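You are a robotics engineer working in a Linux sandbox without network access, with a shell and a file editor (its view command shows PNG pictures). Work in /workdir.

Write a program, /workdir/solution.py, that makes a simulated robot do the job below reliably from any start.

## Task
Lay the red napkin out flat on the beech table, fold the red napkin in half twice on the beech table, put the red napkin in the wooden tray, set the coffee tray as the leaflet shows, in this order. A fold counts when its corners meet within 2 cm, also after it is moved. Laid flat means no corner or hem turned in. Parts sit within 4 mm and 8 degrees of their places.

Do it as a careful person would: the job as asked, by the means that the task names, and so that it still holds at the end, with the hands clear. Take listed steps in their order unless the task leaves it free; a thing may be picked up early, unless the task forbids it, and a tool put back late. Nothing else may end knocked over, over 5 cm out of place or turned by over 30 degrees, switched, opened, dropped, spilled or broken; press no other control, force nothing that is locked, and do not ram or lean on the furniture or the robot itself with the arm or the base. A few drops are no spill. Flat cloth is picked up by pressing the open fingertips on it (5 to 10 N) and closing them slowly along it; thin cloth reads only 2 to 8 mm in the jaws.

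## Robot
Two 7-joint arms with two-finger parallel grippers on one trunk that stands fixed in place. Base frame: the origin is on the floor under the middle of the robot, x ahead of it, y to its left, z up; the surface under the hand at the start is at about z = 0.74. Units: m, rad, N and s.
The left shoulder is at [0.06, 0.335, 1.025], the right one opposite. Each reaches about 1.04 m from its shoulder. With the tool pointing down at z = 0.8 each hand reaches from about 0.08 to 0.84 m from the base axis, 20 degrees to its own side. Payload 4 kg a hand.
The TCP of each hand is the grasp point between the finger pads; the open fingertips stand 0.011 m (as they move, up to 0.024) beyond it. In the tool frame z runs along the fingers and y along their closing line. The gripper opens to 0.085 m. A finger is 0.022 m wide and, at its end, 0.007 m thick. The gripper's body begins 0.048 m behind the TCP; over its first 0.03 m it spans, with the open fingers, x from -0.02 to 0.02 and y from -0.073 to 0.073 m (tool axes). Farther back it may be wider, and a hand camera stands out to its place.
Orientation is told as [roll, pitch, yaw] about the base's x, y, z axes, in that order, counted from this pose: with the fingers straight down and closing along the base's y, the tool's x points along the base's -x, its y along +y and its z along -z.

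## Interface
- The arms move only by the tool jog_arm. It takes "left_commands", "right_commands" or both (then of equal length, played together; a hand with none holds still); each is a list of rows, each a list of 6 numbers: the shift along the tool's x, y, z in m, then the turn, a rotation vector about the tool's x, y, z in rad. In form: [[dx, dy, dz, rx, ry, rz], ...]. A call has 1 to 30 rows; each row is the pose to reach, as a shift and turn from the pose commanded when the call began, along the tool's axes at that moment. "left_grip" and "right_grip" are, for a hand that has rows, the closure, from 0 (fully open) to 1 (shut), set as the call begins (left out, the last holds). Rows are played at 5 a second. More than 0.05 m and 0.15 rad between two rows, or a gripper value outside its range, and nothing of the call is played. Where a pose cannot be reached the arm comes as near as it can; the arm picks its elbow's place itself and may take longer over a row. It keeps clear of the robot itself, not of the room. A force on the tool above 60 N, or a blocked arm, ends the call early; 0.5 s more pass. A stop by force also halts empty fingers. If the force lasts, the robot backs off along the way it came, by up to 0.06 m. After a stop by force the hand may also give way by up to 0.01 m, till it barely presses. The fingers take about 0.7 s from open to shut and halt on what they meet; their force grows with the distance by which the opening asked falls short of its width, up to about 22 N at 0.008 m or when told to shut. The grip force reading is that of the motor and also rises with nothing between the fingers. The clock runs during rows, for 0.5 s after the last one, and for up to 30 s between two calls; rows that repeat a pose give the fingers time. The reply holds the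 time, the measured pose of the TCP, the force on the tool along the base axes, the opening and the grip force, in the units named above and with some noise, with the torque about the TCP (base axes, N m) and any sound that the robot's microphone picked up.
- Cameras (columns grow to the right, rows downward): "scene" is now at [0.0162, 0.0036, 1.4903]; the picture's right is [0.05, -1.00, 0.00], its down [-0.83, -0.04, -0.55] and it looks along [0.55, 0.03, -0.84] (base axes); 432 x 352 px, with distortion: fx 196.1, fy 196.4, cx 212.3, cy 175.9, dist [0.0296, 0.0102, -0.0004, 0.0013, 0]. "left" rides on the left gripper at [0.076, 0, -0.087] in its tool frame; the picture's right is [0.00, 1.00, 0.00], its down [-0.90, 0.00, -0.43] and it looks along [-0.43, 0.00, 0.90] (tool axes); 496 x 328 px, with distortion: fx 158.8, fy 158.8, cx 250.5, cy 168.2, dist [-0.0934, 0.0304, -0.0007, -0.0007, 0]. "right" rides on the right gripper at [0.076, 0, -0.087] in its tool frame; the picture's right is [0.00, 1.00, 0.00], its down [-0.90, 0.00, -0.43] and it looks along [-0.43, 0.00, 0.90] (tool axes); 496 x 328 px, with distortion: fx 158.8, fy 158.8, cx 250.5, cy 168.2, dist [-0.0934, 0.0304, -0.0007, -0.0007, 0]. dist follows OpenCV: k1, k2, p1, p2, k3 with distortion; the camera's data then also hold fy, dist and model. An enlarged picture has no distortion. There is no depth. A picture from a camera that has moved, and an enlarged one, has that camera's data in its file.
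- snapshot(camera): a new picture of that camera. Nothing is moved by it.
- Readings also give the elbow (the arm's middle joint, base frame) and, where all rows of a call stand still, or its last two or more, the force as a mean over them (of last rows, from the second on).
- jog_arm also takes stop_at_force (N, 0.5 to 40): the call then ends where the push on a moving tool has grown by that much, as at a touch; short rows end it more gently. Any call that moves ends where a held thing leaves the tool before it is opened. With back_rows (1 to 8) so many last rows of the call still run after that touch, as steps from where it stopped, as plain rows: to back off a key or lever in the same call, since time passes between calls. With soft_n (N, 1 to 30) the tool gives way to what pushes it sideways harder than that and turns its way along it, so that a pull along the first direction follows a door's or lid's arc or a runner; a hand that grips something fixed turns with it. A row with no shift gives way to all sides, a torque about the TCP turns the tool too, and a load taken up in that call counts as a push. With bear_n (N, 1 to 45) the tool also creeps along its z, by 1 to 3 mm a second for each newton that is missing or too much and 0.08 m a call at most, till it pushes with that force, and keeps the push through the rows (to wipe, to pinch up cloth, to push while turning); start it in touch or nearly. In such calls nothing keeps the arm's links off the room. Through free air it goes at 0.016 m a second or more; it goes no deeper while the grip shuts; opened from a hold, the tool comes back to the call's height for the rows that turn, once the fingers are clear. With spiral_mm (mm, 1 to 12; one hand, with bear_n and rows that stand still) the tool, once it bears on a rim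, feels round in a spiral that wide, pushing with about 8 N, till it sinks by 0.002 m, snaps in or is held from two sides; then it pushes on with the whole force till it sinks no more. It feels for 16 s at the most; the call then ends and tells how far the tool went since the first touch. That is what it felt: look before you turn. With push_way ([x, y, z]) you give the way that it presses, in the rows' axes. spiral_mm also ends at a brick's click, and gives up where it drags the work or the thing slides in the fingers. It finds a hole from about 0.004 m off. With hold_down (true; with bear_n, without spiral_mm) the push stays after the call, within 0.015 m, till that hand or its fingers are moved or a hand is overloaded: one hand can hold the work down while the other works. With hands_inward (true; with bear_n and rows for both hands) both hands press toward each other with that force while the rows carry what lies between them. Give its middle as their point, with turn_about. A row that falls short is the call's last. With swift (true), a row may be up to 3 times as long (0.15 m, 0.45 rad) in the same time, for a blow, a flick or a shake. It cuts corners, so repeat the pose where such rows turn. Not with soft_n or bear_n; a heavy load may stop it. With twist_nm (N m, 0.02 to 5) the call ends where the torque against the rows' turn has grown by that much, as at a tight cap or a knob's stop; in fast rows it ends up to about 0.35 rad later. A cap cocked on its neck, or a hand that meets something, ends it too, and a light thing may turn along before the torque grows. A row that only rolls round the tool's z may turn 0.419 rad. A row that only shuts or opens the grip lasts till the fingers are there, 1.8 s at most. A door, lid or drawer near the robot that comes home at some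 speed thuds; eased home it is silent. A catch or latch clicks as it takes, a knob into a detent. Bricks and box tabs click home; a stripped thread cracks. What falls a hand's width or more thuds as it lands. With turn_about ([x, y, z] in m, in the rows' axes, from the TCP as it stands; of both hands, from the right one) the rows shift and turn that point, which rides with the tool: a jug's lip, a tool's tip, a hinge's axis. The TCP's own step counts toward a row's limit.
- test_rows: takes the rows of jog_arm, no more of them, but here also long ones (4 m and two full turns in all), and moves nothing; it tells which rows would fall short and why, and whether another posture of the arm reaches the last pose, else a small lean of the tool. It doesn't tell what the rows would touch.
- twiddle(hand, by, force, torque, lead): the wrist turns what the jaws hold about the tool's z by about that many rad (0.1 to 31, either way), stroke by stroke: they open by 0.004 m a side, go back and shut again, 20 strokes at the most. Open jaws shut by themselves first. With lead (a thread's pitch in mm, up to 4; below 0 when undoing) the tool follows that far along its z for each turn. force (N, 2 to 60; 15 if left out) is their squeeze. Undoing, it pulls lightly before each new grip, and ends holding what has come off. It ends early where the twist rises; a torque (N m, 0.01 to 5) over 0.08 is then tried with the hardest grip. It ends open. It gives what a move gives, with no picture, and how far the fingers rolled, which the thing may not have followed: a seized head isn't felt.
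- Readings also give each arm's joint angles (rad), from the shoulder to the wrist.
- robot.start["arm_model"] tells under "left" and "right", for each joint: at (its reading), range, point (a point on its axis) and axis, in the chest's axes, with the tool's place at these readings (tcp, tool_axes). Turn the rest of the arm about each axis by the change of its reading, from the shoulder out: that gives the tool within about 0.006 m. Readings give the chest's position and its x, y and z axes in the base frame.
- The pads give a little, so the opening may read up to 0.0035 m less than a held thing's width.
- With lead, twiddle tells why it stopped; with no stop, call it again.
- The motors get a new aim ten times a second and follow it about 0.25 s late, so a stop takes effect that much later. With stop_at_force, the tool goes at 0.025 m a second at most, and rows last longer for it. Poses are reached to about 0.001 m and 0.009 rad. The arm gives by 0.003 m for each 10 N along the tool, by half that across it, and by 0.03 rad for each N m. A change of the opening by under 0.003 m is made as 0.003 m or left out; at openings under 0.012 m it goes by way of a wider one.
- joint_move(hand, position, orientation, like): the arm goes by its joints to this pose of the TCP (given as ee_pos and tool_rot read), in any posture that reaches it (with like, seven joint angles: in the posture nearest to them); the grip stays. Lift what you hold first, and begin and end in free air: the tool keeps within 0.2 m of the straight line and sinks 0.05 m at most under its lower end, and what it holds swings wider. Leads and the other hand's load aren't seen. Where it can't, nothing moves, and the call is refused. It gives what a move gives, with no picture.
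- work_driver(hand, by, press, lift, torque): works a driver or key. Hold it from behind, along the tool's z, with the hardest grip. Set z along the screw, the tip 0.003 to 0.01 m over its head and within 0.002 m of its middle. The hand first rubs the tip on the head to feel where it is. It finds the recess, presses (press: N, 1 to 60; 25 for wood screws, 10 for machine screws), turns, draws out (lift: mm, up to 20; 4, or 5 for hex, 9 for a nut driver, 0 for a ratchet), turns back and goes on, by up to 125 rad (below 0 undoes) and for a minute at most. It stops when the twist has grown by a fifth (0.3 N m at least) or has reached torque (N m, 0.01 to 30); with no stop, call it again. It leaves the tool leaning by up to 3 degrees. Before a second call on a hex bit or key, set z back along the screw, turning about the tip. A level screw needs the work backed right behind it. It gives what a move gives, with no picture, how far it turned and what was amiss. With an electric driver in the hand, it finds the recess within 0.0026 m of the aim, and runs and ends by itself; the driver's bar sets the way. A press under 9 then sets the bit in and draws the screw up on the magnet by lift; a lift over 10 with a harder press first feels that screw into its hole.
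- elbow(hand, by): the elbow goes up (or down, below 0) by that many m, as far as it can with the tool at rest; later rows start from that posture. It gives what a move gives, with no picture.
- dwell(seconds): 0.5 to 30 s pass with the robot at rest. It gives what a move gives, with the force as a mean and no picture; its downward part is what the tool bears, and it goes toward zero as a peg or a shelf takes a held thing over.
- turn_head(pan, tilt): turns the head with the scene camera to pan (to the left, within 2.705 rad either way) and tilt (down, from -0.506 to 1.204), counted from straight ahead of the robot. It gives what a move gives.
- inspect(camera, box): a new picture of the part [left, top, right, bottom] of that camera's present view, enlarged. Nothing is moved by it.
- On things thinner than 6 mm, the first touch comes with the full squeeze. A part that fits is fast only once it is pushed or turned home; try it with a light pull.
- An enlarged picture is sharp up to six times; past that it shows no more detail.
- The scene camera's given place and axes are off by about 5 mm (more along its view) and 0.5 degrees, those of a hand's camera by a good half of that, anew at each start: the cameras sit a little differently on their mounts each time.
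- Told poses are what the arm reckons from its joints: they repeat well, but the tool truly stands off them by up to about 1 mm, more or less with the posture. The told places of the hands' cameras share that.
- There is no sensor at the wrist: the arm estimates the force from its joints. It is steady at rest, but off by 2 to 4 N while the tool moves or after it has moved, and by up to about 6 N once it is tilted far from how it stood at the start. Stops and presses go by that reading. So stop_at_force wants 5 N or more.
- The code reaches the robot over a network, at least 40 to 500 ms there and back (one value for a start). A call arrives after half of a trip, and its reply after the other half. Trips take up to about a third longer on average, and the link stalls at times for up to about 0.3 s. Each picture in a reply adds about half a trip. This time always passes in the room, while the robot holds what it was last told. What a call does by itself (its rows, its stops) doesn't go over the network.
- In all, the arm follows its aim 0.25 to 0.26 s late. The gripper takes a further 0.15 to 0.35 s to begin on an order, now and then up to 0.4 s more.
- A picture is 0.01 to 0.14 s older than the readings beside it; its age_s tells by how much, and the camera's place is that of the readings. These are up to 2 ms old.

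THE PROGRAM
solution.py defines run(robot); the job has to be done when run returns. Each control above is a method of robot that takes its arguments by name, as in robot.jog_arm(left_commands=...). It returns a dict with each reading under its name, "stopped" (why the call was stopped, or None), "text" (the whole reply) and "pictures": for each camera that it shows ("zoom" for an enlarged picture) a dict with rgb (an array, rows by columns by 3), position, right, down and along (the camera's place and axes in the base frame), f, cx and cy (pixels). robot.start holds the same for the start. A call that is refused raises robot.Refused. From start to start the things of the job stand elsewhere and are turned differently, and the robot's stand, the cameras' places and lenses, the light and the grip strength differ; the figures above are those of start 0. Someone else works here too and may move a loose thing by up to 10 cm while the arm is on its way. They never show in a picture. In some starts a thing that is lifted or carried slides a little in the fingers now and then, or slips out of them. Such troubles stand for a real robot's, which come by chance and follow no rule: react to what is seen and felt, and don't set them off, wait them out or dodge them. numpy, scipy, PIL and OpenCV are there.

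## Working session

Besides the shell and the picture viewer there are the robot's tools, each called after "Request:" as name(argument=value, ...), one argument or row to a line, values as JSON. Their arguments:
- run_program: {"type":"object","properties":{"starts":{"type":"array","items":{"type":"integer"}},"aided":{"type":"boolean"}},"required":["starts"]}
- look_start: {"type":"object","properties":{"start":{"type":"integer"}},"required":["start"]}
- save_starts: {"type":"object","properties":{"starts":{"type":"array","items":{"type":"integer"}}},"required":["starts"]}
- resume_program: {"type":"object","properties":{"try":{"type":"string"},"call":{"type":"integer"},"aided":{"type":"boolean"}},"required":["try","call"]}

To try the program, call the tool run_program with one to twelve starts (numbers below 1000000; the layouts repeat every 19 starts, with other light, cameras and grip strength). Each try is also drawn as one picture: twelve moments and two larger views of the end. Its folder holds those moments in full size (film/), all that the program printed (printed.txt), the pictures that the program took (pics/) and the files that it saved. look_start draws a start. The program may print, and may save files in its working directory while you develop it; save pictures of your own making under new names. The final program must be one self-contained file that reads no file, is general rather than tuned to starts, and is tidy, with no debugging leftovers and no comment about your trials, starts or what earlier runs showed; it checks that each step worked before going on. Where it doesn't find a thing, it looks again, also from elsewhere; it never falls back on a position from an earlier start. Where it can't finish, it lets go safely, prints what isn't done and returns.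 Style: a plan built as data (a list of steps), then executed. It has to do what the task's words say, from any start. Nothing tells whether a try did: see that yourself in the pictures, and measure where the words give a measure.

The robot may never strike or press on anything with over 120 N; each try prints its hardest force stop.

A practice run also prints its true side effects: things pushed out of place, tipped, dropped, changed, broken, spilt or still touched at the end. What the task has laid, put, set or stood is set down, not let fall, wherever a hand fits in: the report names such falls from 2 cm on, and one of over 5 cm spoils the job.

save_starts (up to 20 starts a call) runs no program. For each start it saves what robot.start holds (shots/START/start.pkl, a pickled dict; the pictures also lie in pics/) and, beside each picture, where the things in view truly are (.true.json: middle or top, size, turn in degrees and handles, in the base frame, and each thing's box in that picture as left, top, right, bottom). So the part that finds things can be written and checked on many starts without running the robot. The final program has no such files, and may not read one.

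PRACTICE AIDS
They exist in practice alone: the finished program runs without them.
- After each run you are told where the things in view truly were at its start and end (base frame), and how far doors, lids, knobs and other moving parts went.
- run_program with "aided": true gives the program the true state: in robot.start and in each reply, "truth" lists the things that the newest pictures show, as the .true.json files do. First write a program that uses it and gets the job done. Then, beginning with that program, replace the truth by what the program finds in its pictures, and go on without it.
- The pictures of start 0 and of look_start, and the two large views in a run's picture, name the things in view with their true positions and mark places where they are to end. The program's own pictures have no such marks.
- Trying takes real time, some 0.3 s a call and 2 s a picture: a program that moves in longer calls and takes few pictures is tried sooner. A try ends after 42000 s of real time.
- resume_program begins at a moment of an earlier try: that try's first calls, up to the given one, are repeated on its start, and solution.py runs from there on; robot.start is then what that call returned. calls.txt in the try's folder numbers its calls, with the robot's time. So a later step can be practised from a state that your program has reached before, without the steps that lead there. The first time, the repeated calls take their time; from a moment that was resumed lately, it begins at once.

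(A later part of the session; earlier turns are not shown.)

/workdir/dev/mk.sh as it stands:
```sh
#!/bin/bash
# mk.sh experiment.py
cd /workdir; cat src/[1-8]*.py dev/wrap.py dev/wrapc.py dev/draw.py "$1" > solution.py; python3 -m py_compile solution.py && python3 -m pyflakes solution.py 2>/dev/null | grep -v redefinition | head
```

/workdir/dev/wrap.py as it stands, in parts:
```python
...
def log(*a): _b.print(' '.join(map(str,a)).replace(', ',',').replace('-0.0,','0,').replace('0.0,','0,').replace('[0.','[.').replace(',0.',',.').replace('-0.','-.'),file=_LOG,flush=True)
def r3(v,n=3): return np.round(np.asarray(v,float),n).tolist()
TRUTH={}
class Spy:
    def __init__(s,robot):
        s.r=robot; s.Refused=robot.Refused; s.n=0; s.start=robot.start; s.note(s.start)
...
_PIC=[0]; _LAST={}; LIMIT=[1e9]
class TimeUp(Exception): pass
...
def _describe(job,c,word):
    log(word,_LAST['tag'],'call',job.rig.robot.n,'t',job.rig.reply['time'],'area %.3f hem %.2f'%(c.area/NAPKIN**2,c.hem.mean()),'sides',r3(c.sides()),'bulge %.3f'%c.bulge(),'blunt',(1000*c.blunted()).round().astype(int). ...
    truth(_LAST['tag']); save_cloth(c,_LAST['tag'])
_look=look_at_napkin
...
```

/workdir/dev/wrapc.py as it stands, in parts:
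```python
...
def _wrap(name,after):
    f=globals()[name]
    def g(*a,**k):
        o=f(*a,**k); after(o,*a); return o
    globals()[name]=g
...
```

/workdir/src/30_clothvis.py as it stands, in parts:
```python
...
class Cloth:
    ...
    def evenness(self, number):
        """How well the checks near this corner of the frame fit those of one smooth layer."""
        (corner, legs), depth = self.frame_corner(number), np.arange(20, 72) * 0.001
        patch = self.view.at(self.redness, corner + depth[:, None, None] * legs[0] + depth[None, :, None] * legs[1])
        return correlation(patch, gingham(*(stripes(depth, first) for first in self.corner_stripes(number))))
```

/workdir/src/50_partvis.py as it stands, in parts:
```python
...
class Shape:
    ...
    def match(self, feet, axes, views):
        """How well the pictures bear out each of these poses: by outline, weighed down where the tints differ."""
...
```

```bash
cd /workdir; cat dev/mock.py; cat > dev/wu.py <<'E'


import builtins as _b
_SHORT={'find the things on the table':'survey','make room for the napkin':'room','lay the napkin out flat':'flat','fold the napkin in half':'fold1','fold the napkin in half again':'fold2','put the napkin in the wooden tray':'tray','slide the wooden tray back to its place':'back'}
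T0=_time.time()
def real(): return _time.time()-T0
def print(*a,**k):
    s=' '.join(map(str,a)); log('PRINT',s,'real %.0f'%real())
    m=re.match(r'(\d+) s, done: (.*)',s)
    if m:
        w=_SHORT.get(m[2])
        if w in('flat','fold2','tray'): _b.print(w,m[1],end='; ')
        elif m[2].startswith('take the hands'): _b.print('end',m[1],'real %.0f'%real(),end='; ')
    else: _b.print(s.split(':')[-1] if 'could not' in s else s,end='; ')
def look_at_napkin(job):
    c=_look(job); _PIC[0]+=1; _LAST['tag']='%02d'%_PIC[0]
    _describe(job,c,'LOOK')
    if real()>REAL_CAP: raise TimeUp()
    return c
_spread=corner_spread
def corner_spread(job,cloth,number):
    o=_spread(job,cloth,number); log('SPREAD %.1f'%(1000*o),'even',r3([cloth.evenness(k) for k in range(4)],2)); _b.print('(est %.0f)'%(1000*o),end=' '); return o
_wrap('look_for_fallen',lambda o,job,name,xy: log('FALLEN',name,o and ('%.2f'%o.score,r3(o.middle),r3(o.axes[:,2],2))))
REAL_CAP=16500
_run=run
def run(robot):
    log('START',_time.time())
    try: _run(Spy(robot))
    except TimeUp: print('time up')
    except Exception: log(_tb.format_exc()); print(_tb.format_exc()[-300:])
    log('END',_time.time())
E
cat src/90_plan.py dev/wu.py > /tmp/x.py; dev/mk.sh /tmp/x.py; ls runs/040_start27/pics/*zoom.png | head -14
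```

```text
"""kinematic mock with planar pictures: catches exceptions, row limits and reach faults"""
import sys,os,json,glob,pickle,random,numpy as np,cv2
from scipy.spatial.transform import Rotation as Rot
os.makedirs('/tmp/mock',exist_ok=True); os.chdir('/tmp/mock'); open('log.txt','w').close()
S={}; exec(compile(open('/workdir/solution.py').read(),'/workdir/solution.py','exec'),S)
def loadp(path):
    p=json.load(open(path[:-4]+'.json')); p['rgb']=cv2.imread(path)[:,:,::-1].copy(); return p
class Refused(Exception): pass
class Mock:
    Refused=Refused
    def __init__(s,n,naps):
        s.start=pickle.load(open(f'/workdir/shots/{n}/start.pkl','rb')); s.st=dict(s.start); s.naps=naps; s.k=0
        s.T={t['name']:t for t in json.load(open(f'/workdir/shots/{n}/pics/000_scene.true.json'))['things']}
        s.v=S['TopView'](S['Picture'](s.start['pictures']['scene']),(0,-0.9),(1,0.9),0.001,0.748)
        s.bg=(s.v.rgb-4).copy(); W=s.T['wooden tray']; s.wm=S['Box'](W['centre'][:2],np.radians(W['yaw']),(0.26,0.26)).outside_by(s.v.xy)<0
        s.sprite=s.bg[s.wm]; s.wood=np.median(s.bg[(s.v.xy[...,0]>0.28)&(s.v.xy[...,0]<0.6)&(abs(s.v.xy[...,1])<0.5)],0)
        s.bg[s.wm]=s.wood; s.bg[(np.linalg.norm(s.v.xy-s.T["red napkin"]["centre"][:2],axis=-1)<0.15)&(s.v.xy[...,0]<0.55)]=s.wood
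        s.ws=np.zeros(2); s.hold=False; s.t=0
        s.pose={h:(np.array(s.st[h+'_ee_pos']),S['axes_of'](np.r_[0,0,0,s.st[h+'_tool_rot']])) for h in('left','right')}
    def world(s):
        im=s.bg.copy(); r,c=np.nonzero(s.wm); im[r-int(s.ws[0]*1000),c-int(s.ws[1]*1000)]=s.sprite
        f=s.naps[s.k%len(s.naps)]; v=S['TopView'](S['Picture'](loadp(f)),(0.2,-0.2),(0.6,0.3)); c=S['Cloth'](v,v.xy[...,0]>0)
        r,q=np.nonzero(c.mask); d=(c.middle-[0.38,0.03])*1000; w=np.median(v.rgb[~c.mask],0)
        im[r+400+int(d[0]),q+600+int(d[1])]=(v.rgb[c.mask]-4)*s.wood/w
        return np.clip(im,0,255).astype(np.uint8)
    def reply(s):
        o=dict(s.st,stopped=None,text='',time=round(s.t,1)); o.pop('pictures',None)
        for h,(p,R) in s.pose.items(): o[h+'_ee_pos']=p.tolist(); o[h+'_tool_rot']=Rot.from_matrix(R@np.diag([-1,1,-1.])).as_euler('xyz').tolist()
        return o
    def jog_arm(s,**k):
        m=3 if k.get('swift') else 1
        assert not(k.get('swift') and 'bear_n' in k)
        for h in('left','right'):
            if h+'_commands' not in k: continue
            rows=np.array(k[h+'_commands']); assert 1<=len(rows)<=30; p,R=s.pose[h]; prev=np.zeros(6)
            for r in rows:
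                assert np.linalg.norm(r[:3]-prev[:3])<=0.05*m,(r,prev); assert (Rot.from_rotvec(prev[3:]).inv()*Rot.from_rotvec(r[3:])).magnitude()<=0.15*m,(r,prev); prev=r
                q=p+R@r[:3]; w=q-0.31*(R@Rot.from_rotvec(r[3:]).as_matrix())[:,2]; d=np.linalg.norm(w-[0.06,0.335*S['SIDE'][h],1.025])
                if not 0.245<d<0.72: print('reach',h,q.round(3),round(d,3))
            if h+'_grip' in k:
                g=0.085*(1-k[h+'_grip']); was=s.st[h+'_finger_gap']; s.hold=h=='left' and g==0 and abs(p[2]-0.780)<0.002
                if g>0.015 and 0<was<0.002 and h=='left': s.k+=1
                s.st[h+'_finger_gap']=max(g,0.006 if s.hold else 0.0015)
            if s.hold and h=='left': s.ws+=(R@rows[-1,:3])[:2]
            s.pose[h]=(p+R@rows[-1,:3],R@Rot.from_rotvec(rows[-1,3:]).as_matrix())
        s.t+=len(rows)/5+0.7; return s.reply()
    def cam(s,c):
        d=dict(s.start['pictures'][c]); d['dist']=None
        if c!='scene':
            p,R=s.pose[c]; d.update(position=p+R@[.076,0,-.087],right=R@[0,1,0],down=R@[-.903,0,-.43],along=R@[-.43,0,.903])
        d['fy']=d['f']; return d
    def render(s,d,W,H):
        u,v=np.meshgrid(np.arange(W),np.arange(H)); ray=((u-d['cx'])/d['f'])[...,None]*d['right']+((v-d['cy'])/d['f'])[...,None]*d['down']+np.array(d['along'])
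        X=d['position']+ray*((0.744-d['position'][2])/np.minimum(ray[...,2:],-1e-3))
        d['rgb']=S['sample'](cv2.GaussianBlur(s.world(),(0,0),0.8),s.v.pixel(X[...,:2])); return d
    def snapshot(s,camera):
        d=s.cam(camera); H,W=d['rgb'].shape[:2]; return dict(s.reply(),pictures={camera:s.render(d,W,H)})
    def inspect(s,camera,box):
        d=s.cam(camera); H,W=d['rgb'].shape[:2]; k=min(W/(box[2]-box[0]),H/(box[3]-box[1]))
        d.update(f=d['f']*k,fy=d['f']*k,cx=(d['cx']-box[0])*k,cy=(d['cy']-box[1])*k)
        return dict(s.reply(),pictures={'zoom':s.render(d,int(k*(box[2]-box[0])),int(k*(box[3]-box[1])))})
    def turn_head(s,**k): return s.reply()
    def dwell(s,**k): return s.reply()
    def joint_move(s,hand,position,orientation,like=None):
        s.pose[hand]=(np.array(position),S['axes_of'](np.r_[0,0,0,orientation])); s.st[hand+'_joint angles']=like; return s.reply()
if __name__=='__main__':
    n=int(sys.argv[1]); naps=[sorted(glob.glob(f'/workdir/runs/{a}/pics/*_zoom.png'))[int(b)] for a,b in (x.split(':') for x in sys.argv[2:])]
    S['run'](Mock(n,naps))
runs/040_start27/pics/023_zoom.png
runs/040_start27/pics/042_zoom.png
runs/040_start27/pics/061_zoom.png
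runs/040_start27/pics/079_zoom.png
runs/040_start27/pics/092_zoom.png
runs/040_start27/pics/093_zoom.png
runs/040_start27/pics/107_zoom.png
runs/040_start27/pics/108_zoom.png
runs/040_start27/pics/121_zoom.png
runs/040_start27/pics/131_zoom.png
runs/040_start27/pics/136_zoom.png
runs/040_start27/pics/153_zoom.png
runs/040_start27/pics/168_zoom.png
runs/040_start27/pics/172_zoom.png
```

```bash
cd /workdir; cp -r src old/src_042; wc -l src/*.py; cat dev/mock.py | head -120; cat dev/wu.py
```

```text
   348 src/10_core.py
   130 src/20_room.py
   210 src/30_clothvis.py
   119 src/35_job.py
   165 src/40_handling.py
   284 src/42_flatten.py
   210 src/45_fold.py
   271 src/50_partvis.py
   442 src/55_coffee.py
    62 src/90_plan.py
  2241 total
"""kinematic mock with planar pictures: catches exceptions, row limits and reach faults"""
import sys,os,json,glob,pickle,random,numpy as np,cv2
from scipy.spatial.transform import Rotation as Rot
os.makedirs('/tmp/mock',exist_ok=True); os.chdir('/tmp/mock'); open('log.txt','w').close()
S={}; exec(compile(open('/workdir/solution.py').read(),'/workdir/solution.py','exec'),S)
def loadp(path):
    p=json.load(open(path[:-4]+'.json')); p['rgb']=cv2.imread(path)[:,:,::-1].copy(); return p
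class Refused(Exception): pass
class Mock:
    Refused=Refused
    def __init__(s,n,naps):
        s.start=pickle.load(open(f'/workdir/shots/{n}/start.pkl','rb')); s.st=dict(s.start); s.naps=naps; s.k=0
        s.T={t['name']:t for t in json.load(open(f'/workdir/shots/{n}/pics/000_scene.true.json'))['things']}
        s.v=S['TopView'](S['Picture'](s.start['pictures']['scene']),(0,-0.9),(1,0.9),0.001,0.748)
        s.bg=(s.v.rgb-4).copy(); W=s.T['wooden tray']; s.wm=S['Box'](W['centre'][:2],np.radians(W['yaw']),(0.26,0.26)).outside_by(s.v.xy)<0
        s.sprite=s.bg[s.wm]; s.wood=np.median(s.bg[(s.v.xy[...,0]>0.28)&(s.v.xy[...,0]<0.6)&(abs(s.v.xy[...,1])<0.5)],0)
        s.bg[s.wm]=s.wood; s.bg[(np.linalg.norm(s.v.xy-s.T["red napkin"]["centre"][:2],axis=-1)<0.15)&(s.v.xy[...,0]<0.55)]=s.wood
        s.ws=np.zeros(2); s.hold=False; s.t=0
        s.pose={h:(np.array(s.st[h+'_ee_pos']),S['axes_of'](np.r_[0,0,0,s.st[h+'_tool_rot']])) for h in('left','right')}
    def world(s):
        im=s.bg.copy(); r,c=np.nonzero(s.wm); im[r-int(s.ws[0]*1000),c-int(s.ws[1]*1000)]=s.sprite
        f=s.naps[s.k%len(s.naps)]; v=S['TopView'](S['Picture'](loadp(f)),(0.2,-0.2),(0.6,0.3)); c=S['Cloth'](v,v.xy[...,0]>0)
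        r,q=np.nonzero(c.mask); d=(c.middle-[0.38,0.03])*1000; w=np.median(v.rgb[~c.mask],0)
        im[r+400+int(d[0]),q+600+int(d[1])]=(v.rgb[c.mask]-4)*s.wood/w
        return np.clip(im,0,255).astype(np.uint8)
    def reply(s):
        o=dict(s.st,stopped=None,text='',time=round(s.t,1)); o.pop('pictures',None)
        for h,(p,R) in s.pose.items(): o[h+'_ee_pos']=p.tolist(); o[h+'_tool_rot']=Rot.from_matrix(R@np.diag([-1,1,-1.])).as_euler('xyz').tolist()
        return o
    def jog_arm(s,**k):
        m=3 if k.get('swift') else 1
        assert not(k.get('swift') and 'bear_n' in k)
        for h in('left','right'):
            if h+'_commands' not in k: continue
            rows=np.array(k[h+'_commands']); assert 1<=len(rows)<=30; p,R=s.pose[h]; prev=np.zeros(6)
            for r in rows:
                assert np.linalg.norm(r[:3]-prev[:3])<=0.05*m,(r,prev); assert (Rot.from_rotvec(prev[3:]).inv()*Rot.from_rotvec(r[3:])).magnitude()<=0.15*m,(r,prev); prev=r
                q=p+R@r[:3]; w=q-0.31*(R@Rot.from_rotvec(r[3:]).as_matrix())[:,2]; d=np.linalg.norm(w-[0.06,0.335*S['SIDE'][h],1.025])
                if not 0.245<d<0.72: print('reach',h,q.round(3),round(d,3))
            if h+'_grip' in k:
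                g=0.085*(1-k[h+'_grip']); was=s.st[h+'_finger_gap']; s.hold=h=='left' and g==0 and abs(p[2]-0.780)<0.002
                if g>0.015 and 0<was<0.002 and h=='left': s.k+=1
                s.st[h+'_finger_gap']=max(g,0.006 if s.hold else 0.0015)
            if s.hold and h=='left': s.ws+=(R@rows[-1,:3])[:2]
            s.pose[h]=(p+R@rows[-1,:3],R@Rot.from_rotvec(rows[-1,3:]).as_matrix())
        s.t+=len(rows)/5+0.7; return s.reply()
    def cam(s,c):
        d=dict(s.start['pictures'][c]); d['dist']=None
        if c!='scene':
            p,R=s.pose[c]; d.update(position=p+R@[.076,0,-.087],right=R@[0,1,0],down=R@[-.903,0,-.43],along=R@[-.43,0,.903])
        d['fy']=d['f']; return d
    def render(s,d,W,H):
        u,v=np.meshgrid(np.arange(W),np.arange(H)); ray=((u-d['cx'])/d['f'])[...,None]*d['right']+((v-d['cy'])/d['f'])[...,None]*d['down']+np.array(d['along'])
        X=d['position']+ray*((0.744-d['position'][2])/np.minimum(ray[...,2:],-1e-3))
        d['rgb']=S['sample'](cv2.GaussianBlur(s.world(),(0,0),0.8),s.v.pixel(X[...,:2])); return d
    def snapshot(s,camera):
        d=s.cam(camera); H,W=d['rgb'].shape[:2]; return dict(s.reply(),pictures={camera:s.render(d,W,H)})
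    def inspect(s,camera,box):
        d=s.cam(camera); H,W=d['rgb'].shape[:2]; k=min(W/(box[2]-box[0]),H/(box[3]-box[1]))
        d.update(f=d['f']*k,fy=d['f']*k,cx=(d['cx']-box[0])*k,cy=(d['cy']-box[1])*k)
        return dict(s.reply(),pictures={'zoom':s.render(d,int(k*(box[2]-box[0])),int(k*(box[3]-box[1])))})
    def turn_head(s,**k): return s.reply()
    def dwell(s,**k): return s.reply()
    def joint_move(s,hand,position,orientation,like=None):
        s.pose[hand]=(np.array(position),S['axes_of'](np.r_[0,0,0,orientation])); s.st[hand+'_joint angles']=like; return s.reply()
if __name__=='__main__':
    n=int(sys.argv[1]); naps=[sorted(glob.glob(f'/workdir/runs/{a}/pics/*_zoom.png'))[int(b)] for a,b in (x.split(':') for x in sys.argv[2:])]
    S['run'](Mock(n,naps))


import builtins as _b
_SHORT={'find the things on the table':'survey','make room for the napkin':'room','lay the napkin out flat':'flat','fold the napkin in half':'fold1','fold the napkin in half again':'fold2','put the napkin in the wooden tray':'tray','slide the wooden tray back to its place':'back'}
T0=_time.time()
def real(): return _time.time()-T0
def print(*a,**k):
    s=' '.join(map(str,a)); log('PRINT',s,'real %.0f'%real())
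    m=re.match(r'(\d+) s, done: (.*)',s)
    if m:
        w=_SHORT.get(m[2])
        if w in('flat','fold2','tray'): _b.print(w,m[1],end='; ')
        elif m[2].startswith('take the hands'): _b.print('end',m[1],'real %.0f'%real(),end='; ')
    else: _b.print(s.split(':')[-1] if 'could not' in s else s,end='; ')
def look_at_napkin(job):
    c=_look(job); _PIC[0]+=1; _LAST['tag']='%02d'%_PIC[0]
    _describe(job,c,'LOOK')
    if real()>REAL_CAP: raise TimeUp()
    return c
_spread=corner_spread
def corner_spread(job,cloth,number):
    o=_spread(job,cloth,number); log('SPREAD %.1f'%(1000*o),'even',r3([cloth.evenness(k) for k in range(4)],2)); _b.print('(est %.0f)'%(1000*o),end=' '); return o
_wrap('look_for_fallen',lambda o,job,name,xy: log('FALLEN',name,o and ('%.2f'%o.score,r3(o.middle),r3(o.axes[:,2],2))))
REAL_CAP=16500
_run=run
def run(robot):
    log('START',_time.time())
    try: _run(Spy(robot))
    except TimeUp: print('time up')
    except Exception: log(_tb.format_exc()); print(_tb.format_exc()[-300:])
    log('END',_time.time())
```

```bash
cd /workdir; cat src/45_fold.py
```

```text
# ---------------------------------------------------------------- folding the napkin and putting it away

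FORWARD = np.array([1.0, 0.0])
PAGE_DEPTH = 0.046       # from the hem to the fingertips that hold it for the second fold
PAGE_ASIDE = 0.005       # from that hem's middle toward the loose corners
PAGE_OVER = 0.002        # the turned half is laid this much long, as towing draws it back,
PAGE_SKEW = 0.004        # and this much toward the loose corners
TOW_DEPTH = 0.056        # from the folded napkin's corner to the fingertips that tow it
OUTER_LAYER = 0.291      # the lengths of the top and the bottom layer together
CORNER_PLAY = 0.02       # how far apart a fold's corners may lie; a margin is kept while there is time to fold anew
TRIES = 4

# The fingertips' way in the second fold: how far past the crease as a part of their first distance from it, the
# height, and how far the hand leans ahead.
FOLD_ARC = [(-1.0, 0.775, 0.0), (-0.75, 0.812, 0.0), (-0.4, 0.832, 0.1), (0.0, 0.838, 0.25), (0.4, 0.828, 0.45),
            (0.8, 0.795, 0.62), (1.05, 0.758, 0.82)]
PIN_DEPTH = 0.103        # from its hem to where the turned half is watched and then pinned
PIN_LEAN = 0.65
FINGER_THICKNESS = 0.007
WIPE = [(0.065, 0.018), (0.035, 0.013), (0.016, 0.010)]     # the fingertips' distance from the hem, and their height


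def is_rectangle(cloth, size, slack):
    """Whether the outline is a rectangle of this depth and width."""
    return cloth.found and np.abs(cloth.sides() - np.tile(size, 2)).max() < slack and cloth.bulge() < slack


def shortfall(stripes_now, stripes_before):
    """How far the top layer's hem lies inside the outline, going by how far its stripes have moved in."""
    return wrap(stripes_now - stripes_before - 0.01, CHECK_PERIOD) + 0.01


def corner_spread(job, cloth, number):
    """How far apart the four loose corners lie, at this corner of the twice folded napkin's outline.

    The stripes tell the top one, the outline the one that stands out most, and the sides' lengths those hidden below.
    """
    corner, legs = cloth.frame_corner(number)
    top = shortfall(cloth.corner_stripes(number), job.top_stripes)
    near = cloth.outline[length(cloth.outline - corner) < 0.04]
    outermost = ((near - corner) @ legs.T).min(axis=0, initial=0.0)
    hem_side, crease_side = cloth.sides()[[number, number - 1]]
    hidden = np.array([hem_side - NAPKIN / 2 - top[0], 2 * crease_side - top[1] - OUTER_LAYER])
    return length(np.ptp([top, outermost, np.maximum(hidden, 0)], axis=0))


def corners_meet(job, cloth, where):
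    """Whether the napkin lies smoothly folded in four, with its loose corners together near this place."""
    limit = CORNER_PLAY - 0.003 * np.clip(3 * job.patience(), 0, 1)
    return (is_rectangle(cloth, (NAPKIN / 2, NAPKIN / 2), 0.016) and min(map(cloth.evenness, range(4))) > 0.6
            and corner_spread(job, cloth, np.argmin(length(cloth.frame() - where))) < limit)


def side_middles(cloth):
    """The middles of a rectangular outline's left and right edges, and the direction from the right one to the left."""
    frame = cloth.frame()
    left, right = frame[:2].mean(axis=0), frame[2:].mean(axis=0)
    line = direction(left - right)
    return cloth.edge_towards(left, line), cloth.edge_towards(right, -line), line


def views_of(job, size):
    """The napkin as it shows at each try at taking it, for as long as it is a rectangle of this size."""
    for _ in range(TRIES):
        cloth = look_at_napkin(job)
        if not is_rectangle(cloth, size, 0.025):
            raise StepFailed("the napkin has lost its shape")
        yield cloth
    raise StepFailed("the napkin could not be picked up")


def fold_once(job):
    """Lift the napkin by the middles of its side hems, so that it hangs folded, and draw it onto the table."""
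    rig, front = job.rig, job.room.front
    y = min(job.strip_middle() + 0.03, job.room.free_sides()[1] - 0.19)
    for cloth in views_of(job, (NAPKIN, NAPKIN)):
        left, right, line = side_middles(cloth)
        pinches = {hand: Pinch(edge - SIDE[hand] * RIDGE_INSET * line, heading(line) - np.pi * (hand == "right"),
                               0.042 + 0.004 * job.misses) for hand, edge in zip(HANDS, (left, right))}
        if take(job, cloth, pinches):
            break
    job.top_stripes = cloth.corner_stripes(0)
    span = length(pinches["left"].spot - pinches["right"].spot)
    path = [{hand: fingertips_at(pinch.spot, 0.92, pinch.ridge) for hand, pinch in pinches.items()}]
    path += [{hand: fingertips_at((front + x, y + SIDE[hand] * span / 2), z, SIDE[hand] * np.pi / 2, 0.55 * FORWARD)
              for hand in HANDS} for x, z in ((0.0, 0.93), (-0.06, 0.92), (-0.06, 0.81), (0.06, 0.77), (0.225, 0.751))]
    follow(job, path, speed=0.15, rest=1)
    rig.stay(HANDS, gap=0.02, rows=2)
    follow(job, [{hand: shifted(rig.aim[hand], up, ahead * FORWARD) for hand in HANDS}
                 for ahead, up in ((0.03, 0.0), (0.045, 0.07))], speed=0.1)
    if not is_rectangle(look_at_napkin(job), (NAPKIN / 2, NAPKIN), 0.017):
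        raise StepFailed("the first fold is not true")


def scoop(job, hand, cloth, edge, outward, depth):
    """Take all layers at this point of an edge. Returns where the fingertips hold them, or None.

    One finger holds the layers down, this far in, while the other, on the table, pushes them all up against it.
    """
    rig, opening = job.rig, depth + 0.008
    pinch = Pinch(edge - (depth - opening / 2) * outward, across_yaw(hand, outward), opening, 0.05 * outward)
    if approach(job, cloth, {hand: pinch}):
        rig.move({hand: pinch.tool(hand, 0.005)}, speed=0.12)
        rig.stay([hand], rows=5, bear_n=8)
        for gap in opening * np.array([2, 1, 0]) / 3:
            rig.move({hand: shifted(rig.aim[hand], xy=-opening / 6 * outward)}, {hand: gap}, speed=0.02,
                     rest=0 if gap else 2, bear_n=8)
        if holding(job, [hand]):
            job.misses = 0
            return pinch.spot - opening / 2 * outward
        let_go(job, {hand: opening}, {hand: opening / 2 * outward})
    job.misses += 1
    return None


def across_yaw(hand, line):
    """The yaw at which a hand's jaws close along this line, which runs about sideways."""
    return SIDE[hand] * np.pi + wrap(heading(line) + np.pi / 2, np.pi)


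def lead(job, hand, tools, **options):
    follow(job, [{hand: within_reach(hand, tool)} for tool in tools], **options)


def draw_page_home(job, hem, way, first_stripe):
    """Watch the turned half's stripes from above, and draw it on till its hem will come to lie on the hem below.

    Returns the middle of the hem below.
    """
    rig, forward = job.rig, turned(way, np.pi / 2)
    rig.dash({"left": pose(hem - 0.165 * way, 1.03, heading(-way))}, {"left": FULL_GAP})
    low, high = hem - (0.13, 0.06), hem + (0.13, 0.2)
    for look in range(2):
        cloth = see_cloth(job, rig.enlarge("left", level_corners(low, high)), low, high)
        if not cloth.found:
            break
        if look == 0:
            ends = [cloth.edge_towards(hem + aside * forward, way) for aside in (-0.064, 0.008, 0.021, 0.034, 0.047, 0.06)]
            hem = hem + way * np.clip(np.percentile((ends - hem) @ way, 25), -0.02, 0.02)
        short = shortfall(cloth.first_stripe(hem - PAGE_ASIDE * forward, -way, PIN_DEPTH), first_stripe) + PAGE_OVER
        if abs(short) < 0.003:
            break
        rig.move({"right": shifted(rig.aim["right"], xy=np.clip(short, -0.01, 0.02) * way)}, speed=0.05, rest=1, go_on=True)
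    return hem


def lay_hem(job, hem, way):
    """Wipe down the top hem at this place, where the jaws have bent it up, and press it."""
    rig = job.rig
    path = [fingertips_at(hem - inset * way, TABLE_Z + height, across_yaw("right", way)) for inset, height in WIPE]
    rig.dash({"right": within_reach("right", shifted(path[0], 0.045))}, {"right": 0.0})
    lead(job, "right", path, speed=0.07, rest=1)
    rig.stay(["right"], rows=4, bear_n=8)
    rig.move({"right": shifted(rig.aim["right"], 0.06)}, speed=0.15, go_on=True)


def fold_again(job):
    """Scoop up the folded strip's left end and turn it over like a page. The other hand pins it while the jaws let go."""
    rig = job.rig
    for cloth in views_of(job, (NAPKIN / 2, NAPKIN)):
        left, right, line = side_middles(cloth)
        way, nearer, radius = -line, turned(line, np.pi / 2), length(left - right) / 2 - PAGE_DEPTH
        tips = scoop(job, "right", cloth, cloth.edge_towards(left + PAGE_ASIDE * nearer, line), line, PAGE_DEPTH)
        if tips is not None:
            break
    stride, yaw = radius * way + PAGE_SKEW / 2 * nearer, across_yaw("right", way)
    lead(job, "right", [fingertips_at(tips + (1 + part) * stride, z, yaw, lean * way) for part, z, lean in FOLD_ARC],
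         speed=0.12, rest=1)
    hem = tips + (2 * radius + PAGE_DEPTH) * way - PAGE_ASIDE * nearer
    hem = draw_page_home(job, hem, way, cloth.first_stripe(left + PAGE_ASIDE * nearer, way, PIN_DEPTH))
    pin = fingertips_at(hem - PIN_DEPTH * way + PAGE_ASIDE * nearer, TABLE_Z + 0.002 + FINGER_THICKNESS * np.sin(PIN_LEAN),
                        across_yaw("left", way), PIN_LEAN * line)
    rig.dash({"left": [shifted(pin, 0.16, 0.02 * line), shifted(pin, 0.055)]}, {"left": 0.0})
    lead(job, "left", [shifted(pin, 0.012)], speed=0.1)
    lead(job, "left", [pin], speed=0.025, rest=1)
    lean = FOLD_ARC[-1][2]
    for gap in (0.025, 0.05):
        rig.move({"right": shifted(rig.aim["right"], 0.0125 * np.sin(lean), -0.0125 * np.cos(lean) * way)}, {"right": gap},
                 speed=0.03, go_on=True)
    lead(job, "right", [shifted(rig.aim["right"], up, on * way) for up, on in ((0.003, 0.04), (0.06, 0.05))], speed=0.08)
    lead(job, "left", [shifted(rig.aim["left"], 0.03), shifted(rig.aim["left"], 0.08, 0.1 * line)], speed=0.15)
    lay_hem(job, hem + PAGE_ASIDE * nearer, way)
    if not corners_meet(job, look_at_napkin(job), hem + NAPKIN / 4 * nearer):
        raise StepFailed("the second fold is not true")


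def put_away(job):
    """Scoop the folded napkin up by the corner where all its layers join, and tow it over the rim into the wooden tray."""
    rig, tray = job.rig, look_at_wooden_tray(job)
    for cloth in views_of(job, (NAPKIN / 2, NAPKIN / 2)):
        joined, _, loose, _ = cloth.frame()
        outward = direction(joined - loose)
        tips = scoop(job, "left", cloth, cloth.edge_towards(joined, outward), outward, TOW_DEPTH)
        if tips is not None:
            break
    straight = heading(tray.centre - tips)
    diagonal = straight - 0.12 + wrap(tray.yaw + np.pi / 4 - straight + 0.12, np.pi / 2)
    way = unit(np.clip(straight, diagonal - 0.38, diagonal + 0.38))
    end, yaw = tray.centre + (NAPKIN / np.sqrt(8) - TOW_DEPTH + 0.009) * way, across_yaw("left", way)
    path = [fingertips_at(tips + 0.03 * outward, 0.78, across_yaw("left", outward))]
    path += [fingertips_at(end - back * way, z, yaw)
             for back, z in ((0.24, 0.795), (0.1, 0.795), (0.04, 0.777), (0.0, TRAY_FLOOR_Z + 0.011))]
    lead(job, "left", path, speed=0.1, spin=0.5, rest=1)
    for gap in TOW_DEPTH * np.array([1, 2, 3]) / 3:
        rig.move({"left": shifted(rig.aim["left"], xy=TOW_DEPTH / 6 * way)}, {"left": gap}, speed=0.025, go_on=True)
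    rig.move({"left": shifted(rig.aim["left"], 0.06)}, speed=0.12, go_on=True)
    if not corners_meet(job, look_into_tray(job), tray.centre - 0.1 * way):
        raise StepFailed("the napkin does not lie folded in the wooden tray")
```

```bash
cd /workdir; cat src/35_job.py src/40_handling.py src/90_plan.py
```

```text
# ---------------------------------------------------------------- getting ready, and the wooden tray

PARKED = {"left": pose((0.42, 0.40), 1.03, np.pi / 2), "right": pose((0.42, -0.42), 1.03, -np.pi / 2)}
RIM_MIDDLE = 0.1165      # from the wooden tray's centre
STRIP_WIDTH = 0.50       # the free strip wanted for spreading the napkin
NAPKIN_SECONDS = 1500    # after this long the napkin is not laid out anew


def way_to_park(hand, tool):
    """Up first, and apart from the other hand before turning."""
    lifted = pose(tool[:2], max(tool[2], 0.90), tool[5])
    return [lifted, pose(0.65 * tool[:2] + 0.35 * PARKED[hand][:2], max(tool[2], 0.96), tool[5]), PARKED[hand]]


class Job:
    """The robot and what it knows of the table."""

    def __init__(self, robot):
        self.rig = Rig(robot)
        self.room = None
        self.tray_shift = np.zeros(2)    # how far the robot itself has slid the wooden tray
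        self.misses = 0                  # pinches in a row that did not get the napkin
        self.top_stripes = None          # where the stripes begin at the corner that the folds bring to the top
        self.chance = np.random.default_rng(0)
        self.parts = {}
        self.parts_set = []

    def park(self, hands=HANDS):
        """Raise these hands and take them to the sides, out of the scene camera's view and of each other's way."""
        rig = self.rig
        for _ in range(3):
            away = [hand for hand in hands if length(rig.aim[hand][:3] - PARKED[hand][:3]) > 0.03]
            if away:
                rig.dash({hand: way_to_park(hand, rig.aim[hand]) for hand in away})
            astray = [hand for hand in away if rig.wound_up(hand) or length(rig.aim[hand] - PARKED[hand]) > 0.1]
            if all([rig.repose(hand, shifted(PARKED[hand], 0.02)) for hand in astray]):
                return

    def correct_scene(self, offset):
        """Allow for things lying this far from where the scene camera shows them."""
        self.room.shift(offset)
        self.rig.camera_error["scene"][:3] += self.rig.lens["scene"][0].axes @ at_height(offset, 0.0)

    def patience(self):
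        """The part of the time for the napkin that is still left."""
        return 1 - self.rig.reply["time"] / NAPKIN_SECONDS

    def strip_middle(self):
        """The y at which the napkin is laid out."""
        right, left = self.room.free_sides()
        return float(np.clip(0.0, right + 0.21, max(left - 0.21, right + 0.21)))


def survey(job):
    """Bring the arms into their usual posture and find the things on the table."""
    rig = job.rig
    for hand in HANDS:
        if rig.wound_up(hand) or rig.reply[hand + "_joint angles"][6] < 0.9:
            rig.repose(hand, pose((0.45, 0.27 * SIDE[hand]), 1.05, 0.0))
    rig.level_head()
    rig.dash({"left": pose((0.42, 0.40), 1.08, np.pi / 2), "right": pose((0.42, -0.45), 1.08, -np.pi / 2)})
    for hand in HANDS:
        rig.gauge_by_fingers(hand)
    job.room = Room(rig.snapshot("scene"))
    from_afar = job.room.things["wooden tray"].centre
    offset = look_at_wooden_tray(job).centre - from_afar
    if length(offset) < 0.035:
        job.correct_scene(offset / 2)


def look_at_wooden_tray(job):
    for height in (1.06, 1.11):
        job.rig.dash({"left": pose(job.room.things["wooden tray"].centre + (0, 0.06), height, np.pi / 2)})
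        if job.room.find_again("wooden tray", job.rig.snapshot("left")):
            return job.room.things["wooden tray"]
    raise StepFailed("the wooden tray is not to be seen")


def slide_wooden_tray(job, shift):
    """Take the tray by the middle of its left rim and slide it, till it has been slid by this much in all."""
    rig, room = job.rig, job.room
    for _ in range(6):
        tray = room.things["wooden tray"]
        if length(shift - job.tray_shift) < 0.012:
            return
        outward = np.pi / 2 + wrap(tray.yaw, np.pi / 2)
        grip = pose(tray.centre + RIM_MIDDLE * unit(outward), 0.780, outward + np.pi / 2)
        rig.dash({"left": shifted(grip, 0.25)}, {"left": 0.045})
        if not room.find_again("wooden tray", rig.snapshot("left")):
            look_at_wooden_tray(job)
        if length(room.things["wooden tray"].centre - tray.centre) > 0.012:
            continue
        rig.move({"left": shifted(grip, 0.03)}, rest=1)
        if rig.move({"left": grip}, speed=0.025, stop_at_force=8):
            rig.stay(["left"], gap=0.0)
            if 0.002 < rig.gap("left") < 0.02:
                rig.move({"left": shifted(grip, xy=shift - job.tray_shift)}, speed=0.15, rest=1)
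                way = rig.aim["left"][:2] - grip[:2]
                job.tray_shift += way
                room.things["wooden tray"] = Box(tray.centre + way, tray.yaw, tray.size)
            rig.stay(["left"], gap=0.04)
        rig.move({"left": shifted(rig.aim["left"], 0.08)}, go_on=True)
        look_at_wooden_tray(job)
    raise StepFailed("the wooden tray would not slide")


def make_room(job):
    """Slide the wooden tray aside, as far as spreading the napkin needs."""
    room = job.room
    right, left = room.free_sides()
    way = min(STRIP_WIDTH - (left - right), room.left - 0.01 - room.things["wooden tray"].corners()[:, 1].max())
    if way > 0.03:
        slide_wooden_tray(job, job.tray_shift + (0, way))


def return_wooden_tray(job):
    slide_wooden_tray(job, np.zeros(2))


# ---------------------------------------------------------------- handling the napkin

SHUT_TIP = fingertip(0.0)
TRAY_FLOOR_Z = 0.745
HELD_GAP = 0.001         # the jaws read less than this when they are empty
RIDGE_INSET = 0.016      # from a hem to a pinch whose ridge runs away from that hem
RIDGE_OFFSET = 0.0255    # from a hem to a pinch whose ridge runs along that hem

# Discs that cover a hand seen from above: how far ahead of the TCP, how far aside, and the radius.
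HAND_DISCS = np.array([(0, 0, 0.055), (-0.075, 0, 0.035), (0, 0.05, 0.022), (0, -0.05, 0.022)])


class Pinch:
    """A place to take the napkin by, and the heading of the ridge that the jaws raise there."""

    def __init__(self, spot, ridge, opening, lean=(0.0, 0.0)):
        self.spot, self.ridge, self.opening, self.lean = spot, ridge, opening, lean

    def tool(self, hand, height):
        """The pose with the open fingertips this high over the place."""
        z = TABLE_Z + height + fingertip(self.opening) - SHUT_TIP
        return within_reach(hand, fingertips_at(self.spot, z, self.ridge, self.lean))


def fingertips_at(xy, z, yaw, lean=(0.0, 0.0)):
    """The pose that brings the shut fingertips here, with the hand leaning over by this vector of angles."""
    ahead, aside = turned(lean, -yaw)
    tool = pose(xy, z, yaw, ahead, -aside)
    tool[:3] -= SHUT_TIP * axes_of(tool)[:, 2]
    return tool


def within_reach(hand, tool):
    """The pose, leaned about its fingertips if the arm's reach asks for it."""
    leaned = leaned_into_reach(hand, tool)
    leaned[:3] += SHUT_TIP * (axes_of(tool)[:, 2] - axes_of(leaned)[:, 2])
    leaned[2] += 0.011 * abs(leaned[4] - tool[4])
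    return leaned


def hand_discs(tool):
    return tool[:2] + turned(HAND_DISCS[:, :2], tool[5])


def awkwardness(room, hand, tool):
    """How ill a pose near the table suits an arm, and how near it comes to the leaflet."""
    x, y = hand_discs(tool).T
    return (3 * (not yaw_allowed(hand, tool)) + 60 * beyond_reach(hand, tool) + abs(tool[4])
            + 60 * max((x + HAND_DISCS[:, 2] - room.back(y)).max() - 0.015, 0))


def crowding(first, second):
    """By how much the two hands or their wrists would overlap."""
    radii = HAND_DISCS[:, 2]
    overlap = radii[:, None] + radii - length(hand_discs(first)[:, None] - hand_discs(second))
    return max(overlap.max(), 0.125 - length(wrist_of(first) - wrist_of(second)), 0)


def level_corners(low, high):
    return at_height([low, high, (low[0], high[1]), (high[0], low[1])], TABLE_Z)


def see_cloth(job, picture, low, high, in_tray=False):
    """What a picture shows of the napkin, either on the bare table or inside the wooden tray."""
    room, view = job.room, TopView(picture, low, high, z=(TRAY_FLOOR_Z if in_tray else TABLE_Z) + 0.002)
    if in_tray:
        return Cloth(view, room.things["wooden tray"].outside_by(view.xy) < -0.008, tint_play=0.05)
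    allowed = room.on_table(view.xy, -0.008) & (room.clearance(view.xy) > 0.004)
    return Cloth(view, allowed & (view.xy[..., 0] < room.back(view.xy[..., 1]) - 0.006))


def look_into_tray(job):
    tray = look_at_wooden_tray(job)
    picture = job.rig.enlarge("left", at_height(tray.corners(), TRAY_FLOOR_Z))
    return see_cloth(job, picture, tray.centre - 0.2, tray.centre + 0.2, in_tray=True)


def look_at_napkin(job):
    """The napkin as it lies between the trays, else anywhere on the table, else in the wooden tray."""
    room = job.room
    job.park()
    right, left = room.free_sides()
    for margin in (0.02, 0.3):
        low = (room.front - 0.02, right - margin)
        high = (max(room.back(right), room.back(left)), left + margin)
        cloth = see_cloth(job, job.rig.enlarge("scene", level_corners(low, high)), low, high)
        if cloth.found and cloth.area > 0.005:
            return cloth
    cloth = look_into_tray(job)
    if not cloth.found:
        raise StepFailed("the napkin is not to be seen")
    return cloth


def follow(job, waypoints, **options):
    """Lead the hands through these sets of poses, also if the cloth leaves one of them on the way."""
    return job.rig.move({hand: [tools[hand] for tools in waypoints] for hand in waypoints[0]}, go_on=True, **options)


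def holding(job, hands):
    return [hand for hand in hands if job.rig.gap(hand) > HELD_GAP]


def approach(job, cloth, pinches, least=0.65, untouched=True):
    """Hover over the pinches and correct them by the hands' own cameras.

    Tells whether the napkin is still there, which it is if it looks at least so much alike. If it is untouched since
    it was seen, the correction also tells how far off the scene camera is.
    """
    rig = job.rig
    hover = {hand: pinch.tool(hand, 0.105) for hand, pinch in pinches.items()}
    rig.dash({hand: [pose(0.7 * rig.aim[hand][:2] + 0.3 * tool[:2], 0.97, tool[5]), shifted(tool, 0.03), tool]
              for hand, tool in hover.items()}, {hand: pinch.opening for hand, pinch in pinches.items()})
    for hand, pinch in pinches.items():
        if length(rig.aim[hand][:3] - hover[hand][:3]) > 0.01:
            return False
        shift, likeness = cloth.shift_to(TopView(rig.snapshot(hand), pinch.spot - 0.07, pinch.spot + 0.07), pinch.spot)
        if likeness < least - 0.2 * job.misses:
            return False
        if likeness > 0.55:
            pinch.spot = pinch.spot + shift
        if likeness > 0.85 and untouched and job.room.clearance(pinch.spot) > 0:
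            job.correct_scene(0.25 * shift)
    return True


def slack_for(pinches):
    """How far each hand goes toward the other before closing, so that the jaws need not stretch the cloth."""
    if len(pinches) == 1:
        return dict.fromkeys(pinches, np.zeros(2))
    line = direction(pinches["left"].spot - pinches["right"].spot)
    return {hand: -SIDE[hand] * line * pinch.opening / 2 * abs(line @ unit(pinch.ridge + np.pi / 2))
            for hand, pinch in pinches.items()}


def press_and_close(job, pinches):
    rig, slack = job.rig, slack_for(pinches)
    rig.move({hand: pinch.tool(hand, 0.005) for hand, pinch in pinches.items()}, speed=0.14)
    rig.move({hand: [rig.aim[hand]] * 3 + [shifted(rig.aim[hand], xy=slack[hand])] for hand in pinches},
             speed=0.04, bear_n=7)
    rig.stay(pinches, gap=0.0, rows=4, bear_n=7)


def take(job, cloth, pinches, least=0.65):
    """Pinch the napkin at these places. Tells whether every hand holds it; if not, none is left on it."""
    if approach(job, cloth, pinches, least):
        press_and_close(job, pinches)
        if len(holding(job, pinches)) == len(pinches):
            job.misses = 0
            return True
        let_go(job, {hand: pinch.opening for hand, pinch in pinches.items()},
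               {hand: -slack for hand, slack in slack_for(pinches).items()})
    job.misses += 1
    return False


def let_go(job, openings, sweeps):
    """Open the fingers while they rest on the cloth and sweep it, which smooths the pinched ridge out again."""
    rig = job.rig
    rig.stay(openings, rows=2, bear_n=4)
    rig.move({hand: shifted(rig.aim[hand], xy=sweeps[hand]) for hand in openings}, openings,
             speed=0.04, rest=2, go_on=True, bear_n=4)
    rig.move({hand: shifted(rig.aim[hand], 0.06) for hand in openings}, speed=0.15, go_on=True)


# ---------------------------------------------------------------- the plan

# For each step: what it is to do, the function that does and checks it, its arguments, and the step to go back to.
Step = collections.namedtuple("Step", "aim action arguments go_back_to", defaults=((), None))
LAY_FLAT = Step("lay the napkin out flat", flatten)
RETURN_TRAY = Step("slide the wooden tray back to its place", return_wooden_tray)
PLAN = [
    Step("find the things on the table", survey),
    Step("make room for the napkin", make_room),
    LAY_FLAT,
    Step("fold the napkin in half", fold_once, go_back_to=LAY_FLAT),
    Step("fold the napkin in half again", fold_again, go_back_to=LAY_FLAT),
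    Step("put the napkin in the wooden tray", put_away, go_back_to=LAY_FLAT),
    RETURN_TRAY,
    Step("find the rings on the coffee tray", gauge_camera),
    Step("stand the saucer on its ring", set_part, ["saucer"]),
    Step("stand the cup on the saucer, handle to the right", set_part, ["cup"]),
    Step("stand the tumbler on its ring", set_part, ["tumbler"]),
    Step("stand the sweet dish on its ring", set_part, ["dish"]),
    Step("put the lid on the dish", set_part, ["lid"]),
    Step("stand the bottle on its ring, label to the front", set_part, ["bottle"]),
    Step("take the hands clear", Job.park),
]


def let_go_safely(job):
    """Lower whatever a hand still holds till it rests, open that hand, and take both hands clear."""
    rig = job.rig
    for hand in holding(job, HANDS):
        if rig.reply[hand + "_grasp_force"] > 5:
            rig.move({hand: shifted(rig.aim[hand], TABLE_Z + 0.03 - rig.aim[hand][2])}, speed=0.025, stop_at_force=6)
            rig.stay([hand], gap=rig.gap(hand) + 0.02)
    job.park()


def work_through(job, plan):
    """Do the steps in turn. Returns those that are not done."""
    index = 0
    while index < len(plan):
        step = plan[index]
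        try:
            step.action(job, *step.arguments)
            print(f"{job.rig.reply['time']:.0f} s, done: {step.aim}")
            index += 1
        except (StepFailed, job.rig.robot.Refused) as trouble:
            print(f"{job.rig.reply['time']:.0f} s, could not {step.aim}: {trouble}")
            let_go_safely(job)
            if step.go_back_to is None or job.patience() <= 0:
                break
            index = plan.index(step.go_back_to)
    return plan[index:]


def run(robot):
    job = Job(robot)
    not_done = work_through(job, PLAN)
    if RETURN_TRAY in not_done[1:] and job.tray_shift.any() and not work_through(job, [RETURN_TRAY, PLAN[-1]]):
        not_done.remove(RETURN_TRAY)
    if not_done:
        print("Not done: " + "; ".join(step.aim for step in not_done))
```

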